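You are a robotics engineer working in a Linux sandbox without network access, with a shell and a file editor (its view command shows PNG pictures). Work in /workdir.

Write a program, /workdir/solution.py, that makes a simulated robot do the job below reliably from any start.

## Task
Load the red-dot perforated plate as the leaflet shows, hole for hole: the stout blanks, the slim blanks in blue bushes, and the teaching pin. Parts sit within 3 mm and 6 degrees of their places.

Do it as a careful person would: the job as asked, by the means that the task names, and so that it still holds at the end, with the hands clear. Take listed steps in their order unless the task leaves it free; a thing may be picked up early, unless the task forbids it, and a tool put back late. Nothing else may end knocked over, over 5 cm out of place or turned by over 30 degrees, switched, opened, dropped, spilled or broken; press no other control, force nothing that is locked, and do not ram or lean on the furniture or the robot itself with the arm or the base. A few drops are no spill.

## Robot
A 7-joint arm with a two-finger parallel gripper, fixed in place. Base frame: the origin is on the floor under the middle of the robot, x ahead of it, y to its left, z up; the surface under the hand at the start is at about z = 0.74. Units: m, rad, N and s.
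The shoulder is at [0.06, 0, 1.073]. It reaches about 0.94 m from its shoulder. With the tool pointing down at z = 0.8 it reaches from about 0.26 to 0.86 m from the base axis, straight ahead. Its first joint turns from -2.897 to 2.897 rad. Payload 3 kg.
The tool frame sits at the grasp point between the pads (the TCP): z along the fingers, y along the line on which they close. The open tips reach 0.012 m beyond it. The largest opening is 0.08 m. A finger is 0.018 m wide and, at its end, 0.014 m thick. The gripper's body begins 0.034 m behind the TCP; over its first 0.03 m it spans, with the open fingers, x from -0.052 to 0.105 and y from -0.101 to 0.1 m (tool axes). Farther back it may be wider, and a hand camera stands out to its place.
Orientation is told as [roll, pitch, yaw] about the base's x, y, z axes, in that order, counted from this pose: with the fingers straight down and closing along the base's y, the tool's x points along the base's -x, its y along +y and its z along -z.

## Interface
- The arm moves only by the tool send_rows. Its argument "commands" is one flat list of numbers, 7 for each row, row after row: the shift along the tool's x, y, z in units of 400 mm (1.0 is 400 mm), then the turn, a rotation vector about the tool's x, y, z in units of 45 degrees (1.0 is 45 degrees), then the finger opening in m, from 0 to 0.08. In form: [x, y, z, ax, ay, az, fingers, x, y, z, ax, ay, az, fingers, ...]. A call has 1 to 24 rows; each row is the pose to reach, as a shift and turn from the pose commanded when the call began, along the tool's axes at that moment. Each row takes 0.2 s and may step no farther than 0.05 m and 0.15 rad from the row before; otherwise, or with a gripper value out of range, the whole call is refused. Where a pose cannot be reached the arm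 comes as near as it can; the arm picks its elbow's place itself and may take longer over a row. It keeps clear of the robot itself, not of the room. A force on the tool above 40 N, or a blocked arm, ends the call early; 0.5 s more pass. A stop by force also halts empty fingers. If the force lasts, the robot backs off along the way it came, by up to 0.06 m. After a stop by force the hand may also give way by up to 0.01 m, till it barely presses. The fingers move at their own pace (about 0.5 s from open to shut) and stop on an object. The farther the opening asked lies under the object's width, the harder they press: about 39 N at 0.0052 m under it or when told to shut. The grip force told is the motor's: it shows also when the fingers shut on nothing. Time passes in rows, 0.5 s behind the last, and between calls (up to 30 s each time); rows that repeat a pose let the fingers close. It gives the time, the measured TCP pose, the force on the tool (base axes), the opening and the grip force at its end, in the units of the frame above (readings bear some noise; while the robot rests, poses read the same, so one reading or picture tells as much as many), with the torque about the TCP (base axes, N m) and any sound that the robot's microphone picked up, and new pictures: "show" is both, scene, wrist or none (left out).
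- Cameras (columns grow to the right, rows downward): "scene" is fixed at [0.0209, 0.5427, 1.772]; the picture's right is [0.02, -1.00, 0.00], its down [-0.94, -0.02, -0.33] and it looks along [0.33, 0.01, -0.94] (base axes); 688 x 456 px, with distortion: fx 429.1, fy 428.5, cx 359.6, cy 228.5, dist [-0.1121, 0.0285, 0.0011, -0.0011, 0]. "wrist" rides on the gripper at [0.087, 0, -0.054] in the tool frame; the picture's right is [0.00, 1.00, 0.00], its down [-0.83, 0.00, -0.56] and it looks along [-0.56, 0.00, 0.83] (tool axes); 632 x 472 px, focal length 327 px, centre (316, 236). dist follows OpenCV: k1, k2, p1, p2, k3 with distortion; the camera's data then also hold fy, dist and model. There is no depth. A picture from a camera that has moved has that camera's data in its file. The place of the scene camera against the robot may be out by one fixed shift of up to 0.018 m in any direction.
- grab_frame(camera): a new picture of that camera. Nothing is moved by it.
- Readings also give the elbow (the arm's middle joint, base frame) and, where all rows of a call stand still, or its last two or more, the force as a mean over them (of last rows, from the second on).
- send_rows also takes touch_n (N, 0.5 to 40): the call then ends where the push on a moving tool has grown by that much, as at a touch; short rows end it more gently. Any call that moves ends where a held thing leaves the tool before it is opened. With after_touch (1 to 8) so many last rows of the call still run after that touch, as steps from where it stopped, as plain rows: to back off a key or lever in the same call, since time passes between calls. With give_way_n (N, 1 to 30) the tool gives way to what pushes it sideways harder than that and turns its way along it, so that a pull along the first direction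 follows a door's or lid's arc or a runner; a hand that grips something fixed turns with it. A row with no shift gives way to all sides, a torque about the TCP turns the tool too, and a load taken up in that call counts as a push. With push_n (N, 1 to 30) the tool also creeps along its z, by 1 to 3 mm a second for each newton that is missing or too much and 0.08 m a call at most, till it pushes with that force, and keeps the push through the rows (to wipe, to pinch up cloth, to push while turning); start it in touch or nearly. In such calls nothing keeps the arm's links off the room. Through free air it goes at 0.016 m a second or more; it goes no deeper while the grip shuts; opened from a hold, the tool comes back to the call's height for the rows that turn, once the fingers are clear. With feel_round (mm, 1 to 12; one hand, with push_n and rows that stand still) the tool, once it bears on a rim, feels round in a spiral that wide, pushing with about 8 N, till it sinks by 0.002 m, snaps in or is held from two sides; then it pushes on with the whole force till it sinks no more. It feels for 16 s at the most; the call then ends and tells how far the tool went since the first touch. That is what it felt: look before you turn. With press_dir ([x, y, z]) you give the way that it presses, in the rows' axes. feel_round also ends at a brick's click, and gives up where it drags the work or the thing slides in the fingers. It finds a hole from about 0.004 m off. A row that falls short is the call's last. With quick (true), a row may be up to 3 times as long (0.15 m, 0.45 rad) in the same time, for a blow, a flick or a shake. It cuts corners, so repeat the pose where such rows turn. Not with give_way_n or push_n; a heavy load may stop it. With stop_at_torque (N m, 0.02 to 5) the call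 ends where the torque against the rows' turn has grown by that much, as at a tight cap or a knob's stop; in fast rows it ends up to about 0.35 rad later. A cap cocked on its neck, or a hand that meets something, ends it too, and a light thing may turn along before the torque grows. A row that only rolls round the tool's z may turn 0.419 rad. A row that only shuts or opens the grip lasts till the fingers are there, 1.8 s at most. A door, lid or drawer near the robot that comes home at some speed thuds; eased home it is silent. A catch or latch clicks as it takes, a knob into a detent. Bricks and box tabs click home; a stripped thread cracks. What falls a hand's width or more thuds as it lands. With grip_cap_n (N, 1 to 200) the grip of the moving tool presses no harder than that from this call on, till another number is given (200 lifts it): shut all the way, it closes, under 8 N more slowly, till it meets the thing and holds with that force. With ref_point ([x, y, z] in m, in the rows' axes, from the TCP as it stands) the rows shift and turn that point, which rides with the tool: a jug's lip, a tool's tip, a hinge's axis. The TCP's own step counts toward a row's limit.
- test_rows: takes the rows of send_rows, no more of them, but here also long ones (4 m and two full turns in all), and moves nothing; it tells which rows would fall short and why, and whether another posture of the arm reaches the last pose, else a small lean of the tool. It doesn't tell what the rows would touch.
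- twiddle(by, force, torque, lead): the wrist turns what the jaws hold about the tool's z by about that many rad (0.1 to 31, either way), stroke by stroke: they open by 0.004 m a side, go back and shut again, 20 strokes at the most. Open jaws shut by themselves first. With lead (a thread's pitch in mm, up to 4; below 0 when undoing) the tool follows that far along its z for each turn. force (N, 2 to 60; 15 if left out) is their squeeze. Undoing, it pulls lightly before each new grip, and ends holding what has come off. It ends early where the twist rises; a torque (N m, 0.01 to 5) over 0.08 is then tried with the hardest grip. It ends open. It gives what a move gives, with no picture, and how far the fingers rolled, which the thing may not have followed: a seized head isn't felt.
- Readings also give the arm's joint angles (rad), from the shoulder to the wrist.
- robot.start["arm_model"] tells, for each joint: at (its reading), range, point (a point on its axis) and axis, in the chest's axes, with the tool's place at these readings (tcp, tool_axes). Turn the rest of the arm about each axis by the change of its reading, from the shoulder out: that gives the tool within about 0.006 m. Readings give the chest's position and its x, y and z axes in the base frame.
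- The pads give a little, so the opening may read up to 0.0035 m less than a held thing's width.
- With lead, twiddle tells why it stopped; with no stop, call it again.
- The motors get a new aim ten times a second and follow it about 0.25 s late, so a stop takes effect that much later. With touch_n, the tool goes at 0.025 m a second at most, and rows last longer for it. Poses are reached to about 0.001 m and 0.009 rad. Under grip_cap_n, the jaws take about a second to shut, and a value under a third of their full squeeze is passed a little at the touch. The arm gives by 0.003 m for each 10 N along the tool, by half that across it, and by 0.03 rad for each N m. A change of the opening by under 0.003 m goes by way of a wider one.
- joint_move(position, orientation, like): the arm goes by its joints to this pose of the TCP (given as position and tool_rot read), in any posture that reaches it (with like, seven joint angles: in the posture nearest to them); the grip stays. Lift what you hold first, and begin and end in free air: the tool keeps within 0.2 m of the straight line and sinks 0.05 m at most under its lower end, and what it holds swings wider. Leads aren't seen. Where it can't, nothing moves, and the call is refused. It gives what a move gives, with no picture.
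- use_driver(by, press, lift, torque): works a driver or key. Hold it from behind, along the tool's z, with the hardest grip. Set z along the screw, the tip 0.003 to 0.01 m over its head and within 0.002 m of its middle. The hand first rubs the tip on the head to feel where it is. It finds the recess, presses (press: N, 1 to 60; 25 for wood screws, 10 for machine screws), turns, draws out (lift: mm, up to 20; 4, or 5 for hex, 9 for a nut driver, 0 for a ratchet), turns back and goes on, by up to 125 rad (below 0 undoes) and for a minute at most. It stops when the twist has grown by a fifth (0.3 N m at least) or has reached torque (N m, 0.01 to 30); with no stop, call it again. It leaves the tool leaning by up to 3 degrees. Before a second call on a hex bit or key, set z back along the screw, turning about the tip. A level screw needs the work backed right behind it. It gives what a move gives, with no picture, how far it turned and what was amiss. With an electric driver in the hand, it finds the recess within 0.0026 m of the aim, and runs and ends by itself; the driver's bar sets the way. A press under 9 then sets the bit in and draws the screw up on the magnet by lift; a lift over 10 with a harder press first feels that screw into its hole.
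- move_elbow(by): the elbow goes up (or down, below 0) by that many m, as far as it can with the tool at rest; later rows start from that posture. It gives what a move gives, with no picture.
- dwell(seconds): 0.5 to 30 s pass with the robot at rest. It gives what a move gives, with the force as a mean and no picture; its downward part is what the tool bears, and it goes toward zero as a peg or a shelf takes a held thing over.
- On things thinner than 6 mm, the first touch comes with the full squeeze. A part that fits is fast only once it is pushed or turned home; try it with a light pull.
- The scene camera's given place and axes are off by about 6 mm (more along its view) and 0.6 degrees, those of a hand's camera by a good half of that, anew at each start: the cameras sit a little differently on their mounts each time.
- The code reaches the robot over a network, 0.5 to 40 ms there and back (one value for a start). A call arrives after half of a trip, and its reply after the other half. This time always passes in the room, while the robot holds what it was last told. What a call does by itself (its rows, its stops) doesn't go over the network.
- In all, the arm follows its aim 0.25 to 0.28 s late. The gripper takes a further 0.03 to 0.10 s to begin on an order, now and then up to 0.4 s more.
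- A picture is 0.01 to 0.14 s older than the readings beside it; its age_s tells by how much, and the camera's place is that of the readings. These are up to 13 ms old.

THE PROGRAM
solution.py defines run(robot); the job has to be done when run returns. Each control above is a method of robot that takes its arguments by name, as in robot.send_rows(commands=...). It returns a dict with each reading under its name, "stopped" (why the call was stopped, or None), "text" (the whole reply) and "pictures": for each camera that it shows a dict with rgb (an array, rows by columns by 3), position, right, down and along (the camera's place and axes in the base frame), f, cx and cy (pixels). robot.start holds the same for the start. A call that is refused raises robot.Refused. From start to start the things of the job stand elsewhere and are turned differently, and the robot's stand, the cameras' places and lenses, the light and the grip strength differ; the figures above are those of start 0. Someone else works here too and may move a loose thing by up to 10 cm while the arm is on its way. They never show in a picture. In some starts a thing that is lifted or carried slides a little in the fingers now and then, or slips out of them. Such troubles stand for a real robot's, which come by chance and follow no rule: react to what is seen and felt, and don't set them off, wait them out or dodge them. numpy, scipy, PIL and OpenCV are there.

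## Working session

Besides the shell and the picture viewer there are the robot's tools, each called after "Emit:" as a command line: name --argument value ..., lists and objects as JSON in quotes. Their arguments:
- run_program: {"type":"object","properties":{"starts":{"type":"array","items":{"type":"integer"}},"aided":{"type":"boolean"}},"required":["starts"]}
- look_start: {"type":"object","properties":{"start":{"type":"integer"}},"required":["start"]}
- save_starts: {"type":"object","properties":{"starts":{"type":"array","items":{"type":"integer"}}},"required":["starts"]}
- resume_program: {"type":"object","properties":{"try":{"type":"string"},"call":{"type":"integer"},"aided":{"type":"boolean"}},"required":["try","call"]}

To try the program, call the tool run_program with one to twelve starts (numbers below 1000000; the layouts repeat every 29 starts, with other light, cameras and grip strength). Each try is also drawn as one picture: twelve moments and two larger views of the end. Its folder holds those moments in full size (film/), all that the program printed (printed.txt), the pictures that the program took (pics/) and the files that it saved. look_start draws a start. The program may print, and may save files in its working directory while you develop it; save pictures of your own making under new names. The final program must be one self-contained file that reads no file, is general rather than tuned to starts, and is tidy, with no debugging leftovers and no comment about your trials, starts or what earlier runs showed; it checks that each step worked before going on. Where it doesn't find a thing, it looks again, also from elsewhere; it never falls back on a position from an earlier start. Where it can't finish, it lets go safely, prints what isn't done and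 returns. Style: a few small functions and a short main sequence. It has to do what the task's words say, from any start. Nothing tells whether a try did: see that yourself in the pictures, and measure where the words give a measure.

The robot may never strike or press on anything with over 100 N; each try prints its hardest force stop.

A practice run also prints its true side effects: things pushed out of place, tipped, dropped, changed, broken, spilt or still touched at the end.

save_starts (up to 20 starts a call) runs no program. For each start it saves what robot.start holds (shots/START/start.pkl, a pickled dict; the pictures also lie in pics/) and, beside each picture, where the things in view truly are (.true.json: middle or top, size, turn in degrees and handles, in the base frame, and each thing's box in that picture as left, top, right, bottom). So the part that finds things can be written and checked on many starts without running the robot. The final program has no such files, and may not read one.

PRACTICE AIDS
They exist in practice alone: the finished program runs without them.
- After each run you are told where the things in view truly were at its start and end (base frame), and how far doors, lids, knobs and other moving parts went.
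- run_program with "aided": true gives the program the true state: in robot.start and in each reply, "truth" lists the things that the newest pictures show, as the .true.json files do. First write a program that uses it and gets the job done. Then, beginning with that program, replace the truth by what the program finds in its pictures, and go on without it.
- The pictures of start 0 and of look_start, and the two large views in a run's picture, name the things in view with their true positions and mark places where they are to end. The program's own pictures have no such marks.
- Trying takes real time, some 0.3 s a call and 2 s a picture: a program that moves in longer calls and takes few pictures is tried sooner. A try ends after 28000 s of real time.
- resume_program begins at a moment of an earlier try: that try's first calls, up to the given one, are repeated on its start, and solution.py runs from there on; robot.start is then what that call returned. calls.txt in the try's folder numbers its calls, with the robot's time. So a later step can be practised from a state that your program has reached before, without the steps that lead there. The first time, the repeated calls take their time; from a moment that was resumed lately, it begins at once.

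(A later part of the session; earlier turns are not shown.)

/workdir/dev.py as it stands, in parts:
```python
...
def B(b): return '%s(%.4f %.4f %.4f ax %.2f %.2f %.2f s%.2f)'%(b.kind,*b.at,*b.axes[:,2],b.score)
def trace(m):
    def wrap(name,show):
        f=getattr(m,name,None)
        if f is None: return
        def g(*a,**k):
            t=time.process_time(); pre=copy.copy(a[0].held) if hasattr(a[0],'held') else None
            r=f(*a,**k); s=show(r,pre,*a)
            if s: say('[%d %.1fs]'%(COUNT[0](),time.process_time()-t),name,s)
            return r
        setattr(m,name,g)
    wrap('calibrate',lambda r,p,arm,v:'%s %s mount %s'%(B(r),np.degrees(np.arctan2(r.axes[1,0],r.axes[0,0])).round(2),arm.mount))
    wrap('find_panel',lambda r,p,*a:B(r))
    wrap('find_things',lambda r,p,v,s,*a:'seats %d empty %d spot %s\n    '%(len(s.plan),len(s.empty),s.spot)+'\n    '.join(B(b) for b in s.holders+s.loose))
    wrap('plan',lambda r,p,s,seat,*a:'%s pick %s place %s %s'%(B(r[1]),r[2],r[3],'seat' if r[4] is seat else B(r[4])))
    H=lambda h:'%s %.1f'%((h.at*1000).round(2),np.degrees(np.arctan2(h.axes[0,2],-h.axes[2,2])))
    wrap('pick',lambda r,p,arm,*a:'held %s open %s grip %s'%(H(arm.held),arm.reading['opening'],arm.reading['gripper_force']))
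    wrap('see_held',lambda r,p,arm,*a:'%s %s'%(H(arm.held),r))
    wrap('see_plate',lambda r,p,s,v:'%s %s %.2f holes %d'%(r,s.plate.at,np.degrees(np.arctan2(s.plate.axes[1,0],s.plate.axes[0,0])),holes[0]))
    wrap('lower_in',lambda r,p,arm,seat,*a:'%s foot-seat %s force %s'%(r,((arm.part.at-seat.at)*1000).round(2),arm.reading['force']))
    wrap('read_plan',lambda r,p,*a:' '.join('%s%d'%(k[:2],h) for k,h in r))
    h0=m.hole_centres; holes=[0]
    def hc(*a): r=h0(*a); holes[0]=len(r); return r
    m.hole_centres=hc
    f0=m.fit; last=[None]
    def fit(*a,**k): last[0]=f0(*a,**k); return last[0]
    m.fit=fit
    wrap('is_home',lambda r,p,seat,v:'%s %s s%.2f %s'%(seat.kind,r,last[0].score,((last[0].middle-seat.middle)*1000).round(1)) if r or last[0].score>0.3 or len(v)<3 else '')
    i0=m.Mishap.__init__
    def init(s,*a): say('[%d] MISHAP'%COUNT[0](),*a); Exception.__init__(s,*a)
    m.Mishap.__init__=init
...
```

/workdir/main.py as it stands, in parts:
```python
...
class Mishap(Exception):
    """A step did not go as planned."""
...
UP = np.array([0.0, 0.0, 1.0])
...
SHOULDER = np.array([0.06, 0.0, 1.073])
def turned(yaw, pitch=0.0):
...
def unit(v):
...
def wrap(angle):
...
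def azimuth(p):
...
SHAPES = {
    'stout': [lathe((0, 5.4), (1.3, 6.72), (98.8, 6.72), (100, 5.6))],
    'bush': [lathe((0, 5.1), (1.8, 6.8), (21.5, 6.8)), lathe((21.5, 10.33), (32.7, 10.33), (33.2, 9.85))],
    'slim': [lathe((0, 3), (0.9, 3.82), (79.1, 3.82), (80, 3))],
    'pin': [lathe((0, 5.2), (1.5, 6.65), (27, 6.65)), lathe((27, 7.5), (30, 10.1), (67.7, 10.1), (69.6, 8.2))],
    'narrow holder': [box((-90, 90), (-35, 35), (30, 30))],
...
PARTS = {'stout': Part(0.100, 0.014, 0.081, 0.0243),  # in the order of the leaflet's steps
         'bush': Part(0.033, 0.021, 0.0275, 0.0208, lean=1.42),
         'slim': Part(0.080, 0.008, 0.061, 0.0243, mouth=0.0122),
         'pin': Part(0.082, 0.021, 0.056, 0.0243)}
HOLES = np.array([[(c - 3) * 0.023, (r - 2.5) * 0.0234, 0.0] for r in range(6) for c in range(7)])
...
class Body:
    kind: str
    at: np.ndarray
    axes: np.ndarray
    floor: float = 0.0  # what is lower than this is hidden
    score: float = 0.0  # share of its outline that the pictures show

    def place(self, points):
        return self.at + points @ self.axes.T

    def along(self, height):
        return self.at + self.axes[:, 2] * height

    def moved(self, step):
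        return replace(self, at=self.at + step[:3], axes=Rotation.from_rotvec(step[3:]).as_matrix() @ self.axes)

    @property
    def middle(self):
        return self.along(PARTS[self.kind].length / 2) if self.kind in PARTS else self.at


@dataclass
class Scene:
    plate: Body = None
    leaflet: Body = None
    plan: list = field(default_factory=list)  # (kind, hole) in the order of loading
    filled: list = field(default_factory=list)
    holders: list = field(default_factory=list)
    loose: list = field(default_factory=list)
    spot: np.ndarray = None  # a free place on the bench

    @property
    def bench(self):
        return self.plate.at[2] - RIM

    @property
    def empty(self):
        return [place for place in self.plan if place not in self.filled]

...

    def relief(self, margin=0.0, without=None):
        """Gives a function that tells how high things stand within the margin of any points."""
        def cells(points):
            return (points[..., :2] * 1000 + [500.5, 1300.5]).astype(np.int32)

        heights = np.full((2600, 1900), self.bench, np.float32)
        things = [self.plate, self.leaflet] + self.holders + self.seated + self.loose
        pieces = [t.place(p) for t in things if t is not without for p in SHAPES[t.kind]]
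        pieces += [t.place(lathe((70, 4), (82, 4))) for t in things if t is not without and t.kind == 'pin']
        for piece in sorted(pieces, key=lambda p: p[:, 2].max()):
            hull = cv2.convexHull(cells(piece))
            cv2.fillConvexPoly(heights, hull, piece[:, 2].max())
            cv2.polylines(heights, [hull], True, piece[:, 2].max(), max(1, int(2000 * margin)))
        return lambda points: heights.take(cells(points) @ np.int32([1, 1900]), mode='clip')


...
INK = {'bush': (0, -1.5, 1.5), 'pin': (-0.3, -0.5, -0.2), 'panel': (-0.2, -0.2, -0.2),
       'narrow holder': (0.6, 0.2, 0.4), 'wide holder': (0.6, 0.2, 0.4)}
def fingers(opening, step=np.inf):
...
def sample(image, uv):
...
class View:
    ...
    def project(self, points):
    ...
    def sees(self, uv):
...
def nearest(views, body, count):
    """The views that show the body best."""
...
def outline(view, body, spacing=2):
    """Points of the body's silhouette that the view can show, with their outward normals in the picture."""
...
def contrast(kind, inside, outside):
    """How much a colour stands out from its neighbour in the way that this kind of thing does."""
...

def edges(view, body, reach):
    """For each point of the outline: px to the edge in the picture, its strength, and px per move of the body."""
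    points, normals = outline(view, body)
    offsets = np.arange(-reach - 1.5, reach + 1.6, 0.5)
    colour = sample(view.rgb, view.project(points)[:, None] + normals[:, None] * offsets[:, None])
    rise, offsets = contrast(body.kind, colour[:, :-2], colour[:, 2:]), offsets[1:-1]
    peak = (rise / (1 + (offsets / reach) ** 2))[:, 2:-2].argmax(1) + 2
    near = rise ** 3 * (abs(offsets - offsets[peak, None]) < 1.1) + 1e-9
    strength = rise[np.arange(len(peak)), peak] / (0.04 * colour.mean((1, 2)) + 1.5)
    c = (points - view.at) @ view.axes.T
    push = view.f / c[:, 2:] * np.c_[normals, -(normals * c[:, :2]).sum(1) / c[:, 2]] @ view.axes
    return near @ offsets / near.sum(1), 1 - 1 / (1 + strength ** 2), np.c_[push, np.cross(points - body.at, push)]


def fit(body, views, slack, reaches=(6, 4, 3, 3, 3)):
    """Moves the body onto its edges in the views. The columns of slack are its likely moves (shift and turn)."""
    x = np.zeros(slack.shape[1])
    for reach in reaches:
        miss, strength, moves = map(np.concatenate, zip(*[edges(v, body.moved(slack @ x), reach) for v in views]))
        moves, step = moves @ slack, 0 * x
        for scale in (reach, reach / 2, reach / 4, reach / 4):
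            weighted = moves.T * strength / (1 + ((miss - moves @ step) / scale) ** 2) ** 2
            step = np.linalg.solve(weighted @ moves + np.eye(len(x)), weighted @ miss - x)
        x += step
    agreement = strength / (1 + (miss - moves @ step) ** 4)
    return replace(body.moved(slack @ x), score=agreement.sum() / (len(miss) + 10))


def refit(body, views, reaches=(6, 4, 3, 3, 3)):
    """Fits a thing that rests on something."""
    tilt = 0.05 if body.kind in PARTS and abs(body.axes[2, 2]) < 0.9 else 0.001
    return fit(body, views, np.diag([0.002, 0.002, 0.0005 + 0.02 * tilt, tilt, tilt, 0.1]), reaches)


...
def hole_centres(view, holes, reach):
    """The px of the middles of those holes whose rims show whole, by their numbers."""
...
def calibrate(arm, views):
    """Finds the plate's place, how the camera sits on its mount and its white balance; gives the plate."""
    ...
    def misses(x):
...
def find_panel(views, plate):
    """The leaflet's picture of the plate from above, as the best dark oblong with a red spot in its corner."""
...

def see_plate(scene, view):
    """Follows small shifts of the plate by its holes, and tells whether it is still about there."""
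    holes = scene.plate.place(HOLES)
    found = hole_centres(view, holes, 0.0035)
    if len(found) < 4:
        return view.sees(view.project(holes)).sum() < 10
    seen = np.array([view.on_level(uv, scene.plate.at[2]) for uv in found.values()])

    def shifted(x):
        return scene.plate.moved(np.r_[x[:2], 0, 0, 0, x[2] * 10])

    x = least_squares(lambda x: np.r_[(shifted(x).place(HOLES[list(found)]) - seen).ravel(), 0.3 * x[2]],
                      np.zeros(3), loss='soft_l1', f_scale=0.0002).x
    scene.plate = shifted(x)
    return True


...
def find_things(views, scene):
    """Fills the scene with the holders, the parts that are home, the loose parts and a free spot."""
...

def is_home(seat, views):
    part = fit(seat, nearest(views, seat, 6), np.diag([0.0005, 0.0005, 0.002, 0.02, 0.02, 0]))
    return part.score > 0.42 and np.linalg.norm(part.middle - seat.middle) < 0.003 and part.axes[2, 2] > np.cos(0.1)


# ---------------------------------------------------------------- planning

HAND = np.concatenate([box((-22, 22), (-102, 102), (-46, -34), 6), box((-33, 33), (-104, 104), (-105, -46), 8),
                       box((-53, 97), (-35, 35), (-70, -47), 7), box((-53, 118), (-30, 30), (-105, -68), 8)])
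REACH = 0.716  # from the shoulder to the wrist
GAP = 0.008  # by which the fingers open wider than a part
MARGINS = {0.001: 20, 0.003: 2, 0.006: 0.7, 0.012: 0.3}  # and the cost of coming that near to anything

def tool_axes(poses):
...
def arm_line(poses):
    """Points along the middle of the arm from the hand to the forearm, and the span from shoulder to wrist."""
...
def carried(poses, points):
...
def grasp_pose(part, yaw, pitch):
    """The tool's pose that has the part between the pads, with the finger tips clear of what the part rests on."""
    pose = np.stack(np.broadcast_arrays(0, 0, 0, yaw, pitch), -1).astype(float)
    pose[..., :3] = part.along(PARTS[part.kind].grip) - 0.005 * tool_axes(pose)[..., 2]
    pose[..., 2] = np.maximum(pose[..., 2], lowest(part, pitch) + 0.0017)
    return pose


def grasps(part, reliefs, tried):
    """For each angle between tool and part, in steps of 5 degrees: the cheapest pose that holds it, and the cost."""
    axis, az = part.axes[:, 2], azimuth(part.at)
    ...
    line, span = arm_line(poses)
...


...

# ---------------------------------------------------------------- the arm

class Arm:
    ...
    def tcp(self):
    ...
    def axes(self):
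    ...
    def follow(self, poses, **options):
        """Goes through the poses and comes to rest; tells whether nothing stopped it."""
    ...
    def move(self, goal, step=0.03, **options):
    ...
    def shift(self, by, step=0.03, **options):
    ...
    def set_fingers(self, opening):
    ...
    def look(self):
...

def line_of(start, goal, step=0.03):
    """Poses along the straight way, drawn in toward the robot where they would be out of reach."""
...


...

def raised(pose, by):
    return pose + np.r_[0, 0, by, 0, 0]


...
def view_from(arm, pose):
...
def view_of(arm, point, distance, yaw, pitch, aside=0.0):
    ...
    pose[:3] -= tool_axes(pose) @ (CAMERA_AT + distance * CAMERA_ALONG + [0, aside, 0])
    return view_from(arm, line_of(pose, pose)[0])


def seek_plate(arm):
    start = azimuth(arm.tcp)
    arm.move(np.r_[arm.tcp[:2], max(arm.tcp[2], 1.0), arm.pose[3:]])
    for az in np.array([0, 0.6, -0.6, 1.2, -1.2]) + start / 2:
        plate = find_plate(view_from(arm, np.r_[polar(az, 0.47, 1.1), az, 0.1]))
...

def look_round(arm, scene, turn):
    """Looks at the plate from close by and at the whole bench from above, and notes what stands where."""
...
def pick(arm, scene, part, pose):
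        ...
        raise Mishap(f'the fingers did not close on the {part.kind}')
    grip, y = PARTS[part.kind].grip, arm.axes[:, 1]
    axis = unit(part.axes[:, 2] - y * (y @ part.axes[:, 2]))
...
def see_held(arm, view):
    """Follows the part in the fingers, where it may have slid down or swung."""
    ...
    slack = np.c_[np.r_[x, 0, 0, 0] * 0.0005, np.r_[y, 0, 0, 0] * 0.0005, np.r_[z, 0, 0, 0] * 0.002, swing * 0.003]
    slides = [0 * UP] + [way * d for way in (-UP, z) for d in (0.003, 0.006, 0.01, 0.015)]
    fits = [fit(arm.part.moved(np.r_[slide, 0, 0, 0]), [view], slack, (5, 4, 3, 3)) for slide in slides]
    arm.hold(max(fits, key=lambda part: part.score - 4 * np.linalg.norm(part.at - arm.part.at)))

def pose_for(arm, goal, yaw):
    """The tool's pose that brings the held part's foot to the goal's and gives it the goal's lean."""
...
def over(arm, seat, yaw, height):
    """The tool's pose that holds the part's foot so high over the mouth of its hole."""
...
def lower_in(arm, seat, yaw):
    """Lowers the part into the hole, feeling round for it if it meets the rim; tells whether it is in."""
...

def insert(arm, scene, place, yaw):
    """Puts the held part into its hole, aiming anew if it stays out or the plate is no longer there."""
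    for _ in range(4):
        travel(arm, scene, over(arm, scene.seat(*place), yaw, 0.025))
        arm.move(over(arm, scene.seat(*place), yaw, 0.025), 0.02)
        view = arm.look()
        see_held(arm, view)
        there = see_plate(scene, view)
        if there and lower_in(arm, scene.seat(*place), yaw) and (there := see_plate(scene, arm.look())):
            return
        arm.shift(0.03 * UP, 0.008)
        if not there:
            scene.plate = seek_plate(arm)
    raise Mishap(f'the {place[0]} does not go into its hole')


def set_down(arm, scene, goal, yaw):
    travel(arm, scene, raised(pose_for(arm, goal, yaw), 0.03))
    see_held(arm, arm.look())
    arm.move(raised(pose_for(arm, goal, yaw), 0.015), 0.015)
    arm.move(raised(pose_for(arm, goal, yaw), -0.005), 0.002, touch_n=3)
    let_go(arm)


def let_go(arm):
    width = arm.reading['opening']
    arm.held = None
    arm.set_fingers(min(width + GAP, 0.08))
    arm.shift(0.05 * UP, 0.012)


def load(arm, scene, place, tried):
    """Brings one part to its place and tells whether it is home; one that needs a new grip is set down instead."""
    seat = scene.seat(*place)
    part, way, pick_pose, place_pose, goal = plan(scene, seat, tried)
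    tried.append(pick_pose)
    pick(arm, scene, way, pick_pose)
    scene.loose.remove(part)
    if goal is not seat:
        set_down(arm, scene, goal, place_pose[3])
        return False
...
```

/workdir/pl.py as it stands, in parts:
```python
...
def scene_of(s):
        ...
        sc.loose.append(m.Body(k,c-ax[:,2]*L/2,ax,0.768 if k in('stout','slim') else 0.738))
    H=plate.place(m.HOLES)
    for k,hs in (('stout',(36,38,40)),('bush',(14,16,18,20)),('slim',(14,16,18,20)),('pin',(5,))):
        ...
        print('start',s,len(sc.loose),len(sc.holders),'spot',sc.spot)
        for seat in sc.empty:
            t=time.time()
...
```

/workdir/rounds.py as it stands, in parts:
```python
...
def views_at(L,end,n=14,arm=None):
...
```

```bash
cd /workdir; cat > ed.py <<'E'
class F:
    def __init__(s,p='main.py'): s.p=p; s.s=open(p).read()
    def rep(s,a,b):
        assert s.s.count(a)==1,(s.s.count(a),a)
        s.s=s.s.replace(a,b)
    def cut(s,a,b,new):
        i=s.s.index(a); j=s.s.index(b,i) if b else len(s.s)
        s.s=s.s[:i]+new+s.s[j:]
    def save(s): open(s.p,'w').write(s.s)
E
cp main.py tmp/main_v2.py; python - <<'E'
from ed import F
f=F()
# scoring with ends
f.cut("def edges(","def refit(",'''def edges(view, body, reach):
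    """For each point of the outline: px to the edge in the picture, its strength, px per move of the body, height."""
    points, normals = outline(view, body)
    offsets = np.arange(-reach - 1.5, reach + 1.6, 0.5)
    colour = sample(view.rgb, view.project(points)[:, None] + normals[:, None] * offsets[:, None])
    rise, offsets = contrast(body.kind, colour[:, :-2], colour[:, 2:]), offsets[1:-1]
    peak = (rise / (1 + (offsets / reach) ** 2))[:, 2:-2].argmax(1) + 2
    near = rise ** 3 * (abs(offsets - offsets[peak, None]) < 1.1) + 1e-9
    strength = rise[np.arange(len(peak)), peak] / (0.04 * colour.mean((1, 2)) + 1.5)
    c, arms = (points - view.at) @ view.axes.T, points - body.at
    push = view.f / c[:, 2:] * np.c_[normals, -(normals * c[:, :2]).sum(1) / c[:, 2]] @ view.axes
    return near @ offsets / near.sum(1), 1 - 1 / (1 + strength ** 2), np.c_[push, np.cross(arms, push)], arms @ body.axes[:, 2]


def fit(body, views, slack, reaches=(6, 4, 3, 3, 3)):
    """Moves the body onto its edges in the views. The columns of slack are its likely moves (shift and turn)."""
    x = np.zeros(slack.shape[1])
    for reach in reaches:
        miss, strength, moves, height = map(np.concatenate, zip(*[edges(v, body.moved(slack @ x), reach) for v in views]))
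        moves, step = moves @ slack, 0 * x
        for scale in (reach, reach / 2, reach / 4, reach / 4):
            weighted = moves.T * strength / (1 + ((miss - moves @ step) / scale) ** 2) ** 2
            step = np.linalg.solve(weighted @ moves + np.eye(len(x)), weighted @ miss - x)
        x += step
    agreement = strength / (1 + (miss - moves @ step) ** 4)
    score = agreement.sum() / (len(miss) + 10)
    if body.kind in PARTS:  # its two ends count as much as its sides
        for end in (height < 0.002, height > SHAPES[body.kind][-1][-1, 2] - 0.002):
            score *= ((agreement[end].sum() + 5 * score + 1e-9) / ((end.sum() + 5) * score + 1e-9)) ** 0.3
    return replace(body.moved(slack @ x), score=score)


''')
f.rep("    score: float = 0.0  # share of its outline that the pictures show\n","    score: float = 0.0  # share of its outline that the pictures show\n    reach_down: float = 0.0  # how much nearer to its foot than usual a part is gripped\n")
f.rep('''    @property
    def middle(self):''','''    @property
    def grip(self):
        return PARTS[self.kind].grip - self.reach_down

    @property
    def middle(self):''')
f.rep("    spot: np.ndarray = None  # a free place on the bench\n","    missed: list = field(default_factory=list)  # (part, pose) of grasps that failed\n    spot: np.ndarray = None  # a free place on the bench\n")
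f.rep('''    def relief(self''','''    def misses(self, part):
        return [pose for other, pose in self.missed if np.linalg.norm(other.middle - part.middle) < 0.008]

    def relief(self''')
f.cut("def see_plate(","    seen = np.array([view.on_level",'''def see_plate(scene, view):
    """Follows small shifts of the plate by those holes that the view shows steeply enough."""
    holes = scene.plate.place(HOLES)
    steep = view.sees(view.project(holes)) & (unit(view.at - holes)[:, 2] > 0.5)
    found = {h: uv for h, uv in hole_centres(view, holes, 0.0035).items() if steep[h]}
    if len(found) < 3 and steep.sum() > 20:
        raise Mishap('the plate is no longer where it was')
    if len(found) < 5:
        return
''')
f.rep('''    scene.plate = shifted(x)
    return True
''','''    scene.plate = shifted(x)
''')
f.cut("def is_home(","# ---------------------------------------------------------------- planning",'''def is_home(seat, views):
    """Whether the part shows in its seat, and no better anywhere above it."""
    slack, views = np.diag([0.0005, 0.0005, 0.0003, 0.01, 0.01, 0]), nearest(views, seat, 6)
    home, *higher = (fit(replace(seat, at=seat.along(h)), views, slack, (4, 3, 3)).score for h in (0, 0.004, 0.007, 0.01))
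    return home > max(0.35, max(higher) - 0.05)


''')
f.rep("MARGINS = {0.001: 20, 0.003: 2, 0.006: 0.7, 0.012: 0.3}","MARGINS = {0.012: 0.3, 0.006: 0.7, 0.003: 2, 0.001: 20}")
f.rep("part.along(PARTS[part.kind].grip) - 0.005","part.along(part.grip) - 0.005")
f.cut("def grasps(","# ---------------------------------------------------------------- the arm",'''def crowding(poses, opening, reliefs):
    """The cost of the nearness of fingers, hand and arm to other things."""
    tips = np.concatenate(fingers(opening, 3.5))
    points = carried(poses, np.r_[tips, HAND]).reshape(-1, 3)
    number, piece = np.divmod(np.arange(len(points), dtype=np.int32), len(tips) + len(HAND))
    line = arm_line(poses)[0]
    cost = 200 * (reliefs[0.05](line) + 0.06 - line[..., 2]).max(1, initial=0)
    for margin, price in MARGINS.items():
        near = points[:, 2] - reliefs[margin](points) < np.float32(margin) * (piece >= len(tips))
        points, number, piece = points[near], number[near], piece[near]
        cost += price * np.bincount(number, minlength=len(poses)) ** 0.15
    return cost


def grasps(part, reliefs, avoid=()):
    """For each angle between tool and part, in steps of 5 degrees: the cost and the pose of its cheapest grasp."""
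    axis, az = part.axes[:, 2], azimuth(part.at)
    yaws = np.arange(-1.65, 3.25, 0.1) if abs(axis[2]) > 0.99 else np.arctan2(axis[1], axis[0]) - az + np.pi * np.arange(-2, 4)
    yaws = az + yaws[(yaws > -1.7) & (yaws < 3.3)]
    lean = np.arctan2(axis[0] * np.cos(yaws) + axis[1] * np.sin(yaws), axis[2])
    pitches = wrap(lean[:, None] + np.radians(np.arange(0, 360, 5)))
    k, angle = np.nonzero(abs(pitches) < 1.0)
    poses = grasp_pose(part, yaws[k], pitches[k, angle])
    span, z = arm_line(poses)[1], tool_axes(poses)[..., 2]
    behind = np.maximum(*(((poses[:, :3] - part.along(h)) * z).sum(1) for h in (0, PARTS[part.kind].length)))
    keep = (span < REACH) & (z @ [np.cos(az), np.sin(az), 0] < 0.45 + 0.6 * span) & (behind < 0.027)
    poses, span, angle = poses[keep], span[keep], angle[keep]
    cost = 2 * poses[:, 4] ** 2 + 0.5 * abs(poses[:, 4]) + 0.05 * (poses[:, 3] - az - 0.6) ** 2 + 30 * (span - 0.68).clip(0)
    cost += crowding(poses, PARTS[part.kind].width + GAP, reliefs)
    for pose in avoid:
        cost += 4 * np.exp(-(((poses - pose) / [0.01, 0.01, 0.01, 0.4, 0.3]) ** 2).sum(1))
    return {angle[i]: (cost[i], poses[i]) for i in np.argsort(-cost)}


def cheapest(picks, places):
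    pairs = [(picks[a][0] + places[a][0], picks[a][1], places[a][1]) for a in picks if a in places]
    return min(pairs, key=lambda p: p[0], default=(np.inf, None, None))


def at_rest(part, scene, yaw=0.0, lean=0.0):
    """The part as it would stand or lie on the free spot."""
    part = replace(part, at=scene.spot, axes=turned(yaw, lean), floor=scene.bench - 0.002)
    bottom = min(part.place(piece)[:, 2].min() for piece in SHAPES[part.kind])
    return part.moved(np.r_[(scene.spot - part.middle)[:2], scene.bench - bottom, 0, 0, 0])


def ways(scene, part, seat):
    """Ever better ways to bring the part toward the seat: cost, the part as it is taken, both poses, and the goal."""
    reliefs = {margin: scene.relief(margin, without=part) for margin in (*MARGINS, 0.05)}
    usual, best = PARTS[part.kind], np.inf
    flipped = replace(part, at=part.along(usual.length), axes=part.axes * [1, -1, -1])
    ends = [part, flipped] if part.kind not in INK and abs(part.axes[2, 2]) < 0.9 else [part]
    homes = grasps(replace(seat, floor=seat.floor - 0.001), reliefs)
    rests = [(0, 0, 0)] + [(yaw, lean, usual.lean) for yaw in np.arange(12) * np.pi / 6 for lean in (usual.lean, 1.85)
                           if lean == usual.lean or part.kind == 'bush']
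    for down in np.array([0, 0.15, 0.3] if abs(part.axes[2, 2]) < 0.9 else [0]) * usual.length:
        for way in (replace(end, reach_down=down) for end in ends):
            picks, toll = grasps(way, reliefs, scene.misses(part)), 2 + 2 * (down > 0)
            if down == 0:
                cost, pick, place = cheapest(picks, homes)
                best = min(best, cost)
                yield cost, way, pick, place, seat
            for yaw, lean, settled in rests:
                if min((cost for cost, _ in picks.values()), default=np.inf) + toll + 3 < best:
                    goal = at_rest(way, scene, yaw, lean)
                    cost, pick, place = cheapest(picks, grasps(goal, reliefs))
                    cost += toll + cheapest(grasps(at_rest(part, scene, yaw, settled), reliefs), homes)[0]
                    best = min(best, cost)
                    yield cost, way, pick, place, goal


def plan(scene, seat):
    """The part to take next, nearest to the plate first, and the best way for it."""
    best = 60, None
    for part in sorted(scene.loose, key=lambda p: np.linalg.norm(p.middle - scene.plate.at)):
        if part.kind == seat.kind and best[0] > 3:
            cost, *way = min(ways(scene, part, seat), key=lambda w: w[0])
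            on_plate = np.linalg.norm((part.middle - scene.plate.at)[:2]) < 0.11
            best = min(best, (cost + 5 * len(scene.misses(part)) - 10 * on_plate, part, *way), key=lambda b: b[0])
    if best[1] is None:
        raise Mishap(f'no {seat.kind} is in sight and within reach')
    return best[1:]


''')
f.cut("def line_of(","def raised(",'''def drawn_in(poses, reach):
    """The poses, moved toward the robot as far as it takes to keep the wrist within that reach."""
    for _ in range(3):
        poses[:, :2] -= unit(poses[:, :2] - SHOULDER[:2]) * (arm_line(poses)[1] - reach).clip(0)[:, None]
    return poses


def line_of(start, goal, step=0.03):
    """Poses along the straight way, but with the arm no more stretched than need be."""
    way, spans = goal - start, arm_line(np.array([start, goal]))[1]
    n = int(max(np.linalg.norm(way[:3]) / step, np.linalg.norm(way[3:]) / 0.11)) + 1
    share = np.linspace(0, 1, n + 1)[1:]
    return drawn_in(start + way * share[:, None], np.interp(share, [0, 1], spans).clip(0.69, REACH + 0.002))


def travel(arm, scene, goal):
    """Goes up and across to above the goal, no lower than it, with room under the hand for its load to slide."""
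    start, across = arm.pose, line_of(arm.pose, goal, 0.01)
    load = [arm.held.place(piece[::4]) for piece in SHAPES[arm.held.kind]] if arm.held else []
    points = carried(across, np.concatenate([HAND[::3], *fingers(arm.reading['opening']), *load]))
    line = arm_line(across)[0]
    lift = np.maximum((scene.relief(0.015)(points) + HOVER - points[..., 2]).max(1),
                      (scene.relief(0.05)(line) + 0.075 - line[..., 2]).max(1))
    z = max((across[:, 2] + lift).max(), start[2], goal[2])
    over_start, over_goal = drawn_in(np.array([np.r_[p[:2], z, p[3:]] for p in (start, goal)]), REACH)
    if not arm.follow(np.r_[line_of(start, over_start), [over_start], line_of(over_start, over_goal)]):
        raise Mishap('the way is blocked')


''')
f.rep("MARGINS = {","HOVER = 0.033  # height at which things are passed over\nMARGINS = {")
f.rep("return view_from(arm, line_of(pose, pose)[0])","return view_from(arm, drawn_in(pose[None], 0.7)[0])")
f.rep("    arm.move(np.r_[arm.tcp[:2], max(arm.tcp[2], 1.0), arm.pose[3:]])\n","")
f.rep("grip, y = PARTS[part.kind].grip, arm.axes[:, 1]","grip, y = part.grip, arm.axes[:, 1]")
f.rep("    slides = [0 * UP] + [way * d for way in (-UP, z) for d in (0.003, 0.006, 0.01, 0.015)]\n","    slides = [0 * UP] + [way * d for way in (-UP, z) for d in np.arange(0.003, 0.028, 0.003)]\n")
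f.rep("part.score - 4 * np.linalg.norm(part.at - arm.part.at)","part.score - 0.3 * np.linalg.norm(part.at - arm.part.at) ** 0.5")
f.cut("def insert(",None,'''def insert(arm, scene, place, yaw):
    """Puts the held part into its hole, aiming anew if it stays out."""
    travel(arm, scene, over(arm, scene.seat(*place), yaw, HOVER))
    for _ in range(4):
        arm.move(over(arm, scene.seat(*place), yaw, HOVER), 0.02)
        view = arm.look()
        see_held(arm, view)
        see_plate(scene, view)
        if lower_in(arm, scene.seat(*place), yaw):
            return
        arm.shift(0.015 * UP, 0.008)
    raise Mishap(f'the {place[0]} does not go into its hole')


def let_go(arm):
    arm.held = None
    if arm.opening == 0:
        arm.set_fingers(min(arm.reading['opening'] + GAP, 0.08))
    arm.shift(0.05 * UP, 0.012)


def set_down(arm, scene, goal, yaw):
    travel(arm, scene, raised(pose_for(arm, goal, yaw), HOVER))
    see_held(arm, arm.look())
    arm.move(raised(pose_for(arm, goal, yaw), HOVER), 0.02)
    arm.move(raised(pose_for(arm, goal, yaw), 0.006), 0.005, touch_n=3)
    arm.move(raised(pose_for(arm, goal, yaw), -0.006), 0.002, touch_n=3)
    let_go(arm)


def load(arm, scene, place):
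    """Brings one part to its place and tells whether it is home; one that needs a new grip is set down instead."""
    seat = scene.seat(*place)
    part, way, pick_pose, place_pose, goal = plan(scene, seat)
    scene.missed.append((part, pick_pose))
    pick(arm, scene, way, pick_pose)
    scene.missed.pop()
    scene.loose.remove(part)
    if goal is not seat:
        set_down(arm, scene, goal, place_pose[3])
        return False
    insert(arm, scene, place, place_pose[3])
    let_go(arm)
    view = arm.look()
    see_plate(scene, view)
    if not is_home(scene.seat(*place), [view]):
        raise Mishap(f'the {seat.kind} is not home')
    scene.filled.append(place)
    return True


def get_clear(arm, scene):
    """Sets down what is still in the fingers, on the free spot or else on what is under it, and takes the hand up."""
    if arm.held:
        yaw = azimuth(scene.spot) + 1.2
        goals = [at_rest(arm.held, scene, yaw, lean) for lean in (0, np.pi / 2, -np.pi / 2)]
        try:
            set_down(arm, scene, min(goals, key=lambda g: abs(pose_for(arm, g, yaw)[4])), yaw)
        except Mishap:
            drop, arm.held = (arm.tcp[2] - scene.bench if arm.held else 0), None
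            arm.shift(-drop * UP, 0.004, touch_n=3)
    let_go(arm)
    arm.move(np.r_[arm.tcp[:2], 1.05, arm.pose[3:]])
    arm.opening = 0.08


def run(robot):
    arm, scene = Arm(robot), Scene()
    for turn in (0, 0, 0.7, -0.7, 0, 1.2, 0.3, -0.3):
        try:
            look_round(arm, scene, turn)
            if not scene.empty:
                print('The plate is loaded.')
                return
            for place in scene.empty:
                if not load(arm, scene, place):
                    break
        except Mishap as mishap:
            print(f'Looking again: {mishap}.')
        get_clear(arm, scene)
    print('Not done:', scene.empty)
''')
f.save()
f=F('dev.py')
f.rep("lambda r,p,s,v:'%s %s %.2f holes %d'%(r,s.plate.at,","lambda r,p,s,v:'%s %.2f holes %d'%(s.plate.at,")
f.cut("    f0=m.fit","    i0=m.Mishap",'''    f0=m.fit; last=[]
    def fit(*a,**k): last.append(f0(*a,**k)); del last[:-30]; return last[-1]
    m.fit=fit
    wrap('is_home',lambda r,p,seat,v:'%s %s %s'%(seat.kind,r,np.round([b.score for b in last[-4:]],2)) if r or last[-4].score>0.25 or len(v)<3 else '')
    w0=m.ways; costs=[]
    def ways(*a):
        r=list(w0(*a)); costs.append(round(float(min(w[0] for w in r)),1)); return r
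    m.ways=ways
    wrap('plan',lambda r,p,s,seat,*a:(' '.join(['%s%s'%(B(r[1]),' down %.3f'%r[1].reach_down if r[1].reach_down else ''),str(costs),'pick',str(r[2]),'place',str(r[3]),'seat' if r[4] is seat else B(r[4])]),costs.clear())[0])
''')
f.cut("    wrap('plan',lambda r,p,s,seat,*a:'%s pick","    H=lambda","")
f.rep("'%s %s'%(H(arm.held),r))","'%s slid %.1f best %s'%(H(arm.held),1000*np.linalg.norm(arm.held.at-p.at),np.round([last[-19].score,max(b.score for b in last[-18:])],2)))")
f.save()
f=F('pl.py')
f.cut("    H=plate.place(m.HOLES)","    steps=",'''    sc.plan=[(k,h) for k,hs in (('stout',(36,38,40)),('bush',(14,16,18,20)),('slim',(14,16,18,20)),('pin',(5,))) for h in hs]
''')
f.cut("        for seat in sc.empty:",None,'''        for place in sc.empty:
            t=time.time(); seat=sc.seat(*place)
            try: part,way,pick,pl,goal=m.plan(sc,seat)
            except m.Mishap as e: print('  ',e); sc.filled.append(place); continue
            t=time.time()-t; c=min(w[0] for w in m.ways(sc,part,seat))
            if c>1.5: print('  %s r%.2f ax%.1f down %.3f pick y%4.0f p%3.0f place y%4.0f p%3.0f c%.1f %s %.1fs'%(seat.kind,np.linalg.norm((part.at-m.SHOULDER)[:2]),part.axes[2,2],way.reach_down,np.degrees(pick[3]-m.azimuth(pick)),np.degrees(pick[4]),np.degrees(pl[3]-m.azimuth(pl)),np.degrees(pl[4]),c,'' if goal is seat else 'REST %s'%goal.axes[:,2],t))
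            sc.loose.remove(part); sc.filled.append(place)
''')
f.save()
E
time python pl.py 2 21; python - <<'E'
import pickle,numpy as np,cv2,main as m,rounds,dev,time
dev.trace(m)
for run,end in (('015_start2',220),('015_start21',659)):
    L=pickle.load(open(f'runs/{run}/log.pkl','rb'))
    V,arm=rounds.views_at(L,end); sc=m.Scene(); sc.plate=m.calibrate(arm,V); sc.leaflet=m.replace(m.find_panel(V,sc.plate),kind='leaflet')
    sc.plan=[(k,h) for k,hs in (('stout',(36,38,40)),('bush',(14,16,18,20)),('slim',(14,16,18,20)),('pin',(5,))) for h in hs]
    m.find_things(V,sc)
    if sc.empty: m.plan(sc,sc.seat(*sc.empty[0]))
E
```

```text
start 2 12 1 spot [0.599 0.183 0.74 ]
  bush r0.67 ax0.0 down 0.000 pick y  83 p 15 place y 132 p -1 c7.7 REST [ 0.832 -0.481 -0.276] 4.2s
  bush r0.77 ax1.0 down 0.000 pick y  49 p 10 place y -94 p 10 c5.6  1.1s
start 21 12 1 spot [0.246 0.556 0.74 ]
  bush r0.61 ax-1.0 down 0.000 pick y  32 p-30 place y 139 p 44 c7.8 REST [ 0.832  0.481 -0.276] 3.3s
[0 2.8s] calibrate plate(0.5445 0.4519 0.7807 ax 0.00 -0.00 1.00 s0.00) -45.03 mount [-0.001  -0.0019 -0.0005 -0.0053 -0.0055  0.0048]
[0 1.9s] find_panel panel(0.7337 0.4706 0.7616 ax -0.56 -0.66 0.50 s0.85)
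[0 0.1s] is_home stout True [0.76 0.5  0.44 0.49]
[0 0.1s] is_home stout True [0.73 0.55 0.48 0.5 ]
[0 0.1s] is_home stout True [0.71 0.51 0.49 0.41]
[0 0.1s] is_home bush True [0.78 0.41 0.26 0.17]
[0 0.1s] is_home bush True [0.74 0.5  0.31 0.24]
[0 0.1s] is_home slim False [0.29 0.23 0.27 0.29]
[0 16.9s] find_things seats 12 empty 7 spot [0.256  0.4351 0.7414]
    narrow holder(0.3230 0.6009 0.7418 ax -0.00 -0.00 1.00 s0.94)
    wide holder(0.7218 0.2557 0.7418 ax -0.00 -0.00 1.00 s0.87)
    bush(0.6312 0.3566 0.7514 ax 0.41 -0.91 -0.01 s0.80)
    bush(0.5403 0.1366 0.7416 ax -0.00 0.00 1.00 s0.77)
    slim(0.6950 0.3218 0.7473 ax -0.00 -0.00 1.00 s0.64)
    slim(0.7567 0.2593 0.7474 ax -0.00 0.00 1.00 s0.62)
    slim(0.7255 0.2905 0.7474 ax -0.00 -0.00 1.00 s0.58)
    slim(0.7875 0.2277 0.7474 ax -0.00 -0.00 1.00 s0.57)
    pin(0.4602 0.6451 0.7418 ax -0.00 -0.00 1.00 s0.85)
[0 9.4s] plan bush(0.5403 0.1366 0.7416 ax -0.00 0.00 1.00 s0.77) [9.8, 0.5] pick [ 0.5403  0.1366  0.7741  0.9271 -0.    ] place [0.5525 0.4274 0.7952 1.3647 0.    ] seat
[0 2.6s] calibrate plate(0.5070 0.4881 0.7787 ax 0.00 -0.00 1.00 s0.00) -45.03 mount [-0.0022  0.0032  0.0048  0.0005  0.0004  0.0014]
[0 2.4s] find_panel panel(0.6832 0.5328 0.7597 ax -0.57 -0.65 0.51 s0.81)
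[0 0.1s] is_home stout True [0.7  0.42 0.42 0.41]
[0 0.1s] is_home stout True [0.72 0.46 0.4  0.41]
[0 0.1s] is_home stout True [0.69 0.51 0.46 0.48]
[0 0.1s] is_home bush True [0.62 0.43 0.31 0.25]
[0 0.1s] is_home bush True [0.66 0.47 0.32 0.26]
[0 0.1s] is_home bush True [0.65 0.47 0.35 0.29]
[0 0.1s] is_home bush True [0.68 0.52 0.4  0.34]
[0 0.1s] is_home slim True [0.63 0.45 0.36 0.33]
[0 0.1s] is_home slim True [0.44 0.39 0.36 0.34]
[0 0.1s] is_home slim True [0.48 0.37 0.34 0.33]
[0 0.1s] is_home slim True [0.48 0.4  0.29 0.31]
[0 0.2s] is_home pin True [0.84 0.64 0.48 0.36]
[0 6.7s] find_things seats 12 empty 0 spot [0.2185 0.4741 0.7394]
    narrow holder(0.2897 0.6943 0.7394 ax 0.00 -0.00 1.00 s0.93)
    wide holder(0.7208 0.3157 0.7395 ax -0.00 -0.00 1.00 s0.91)
real	1m21.952s
user	1m3.504s
sys	0m16.183s
```

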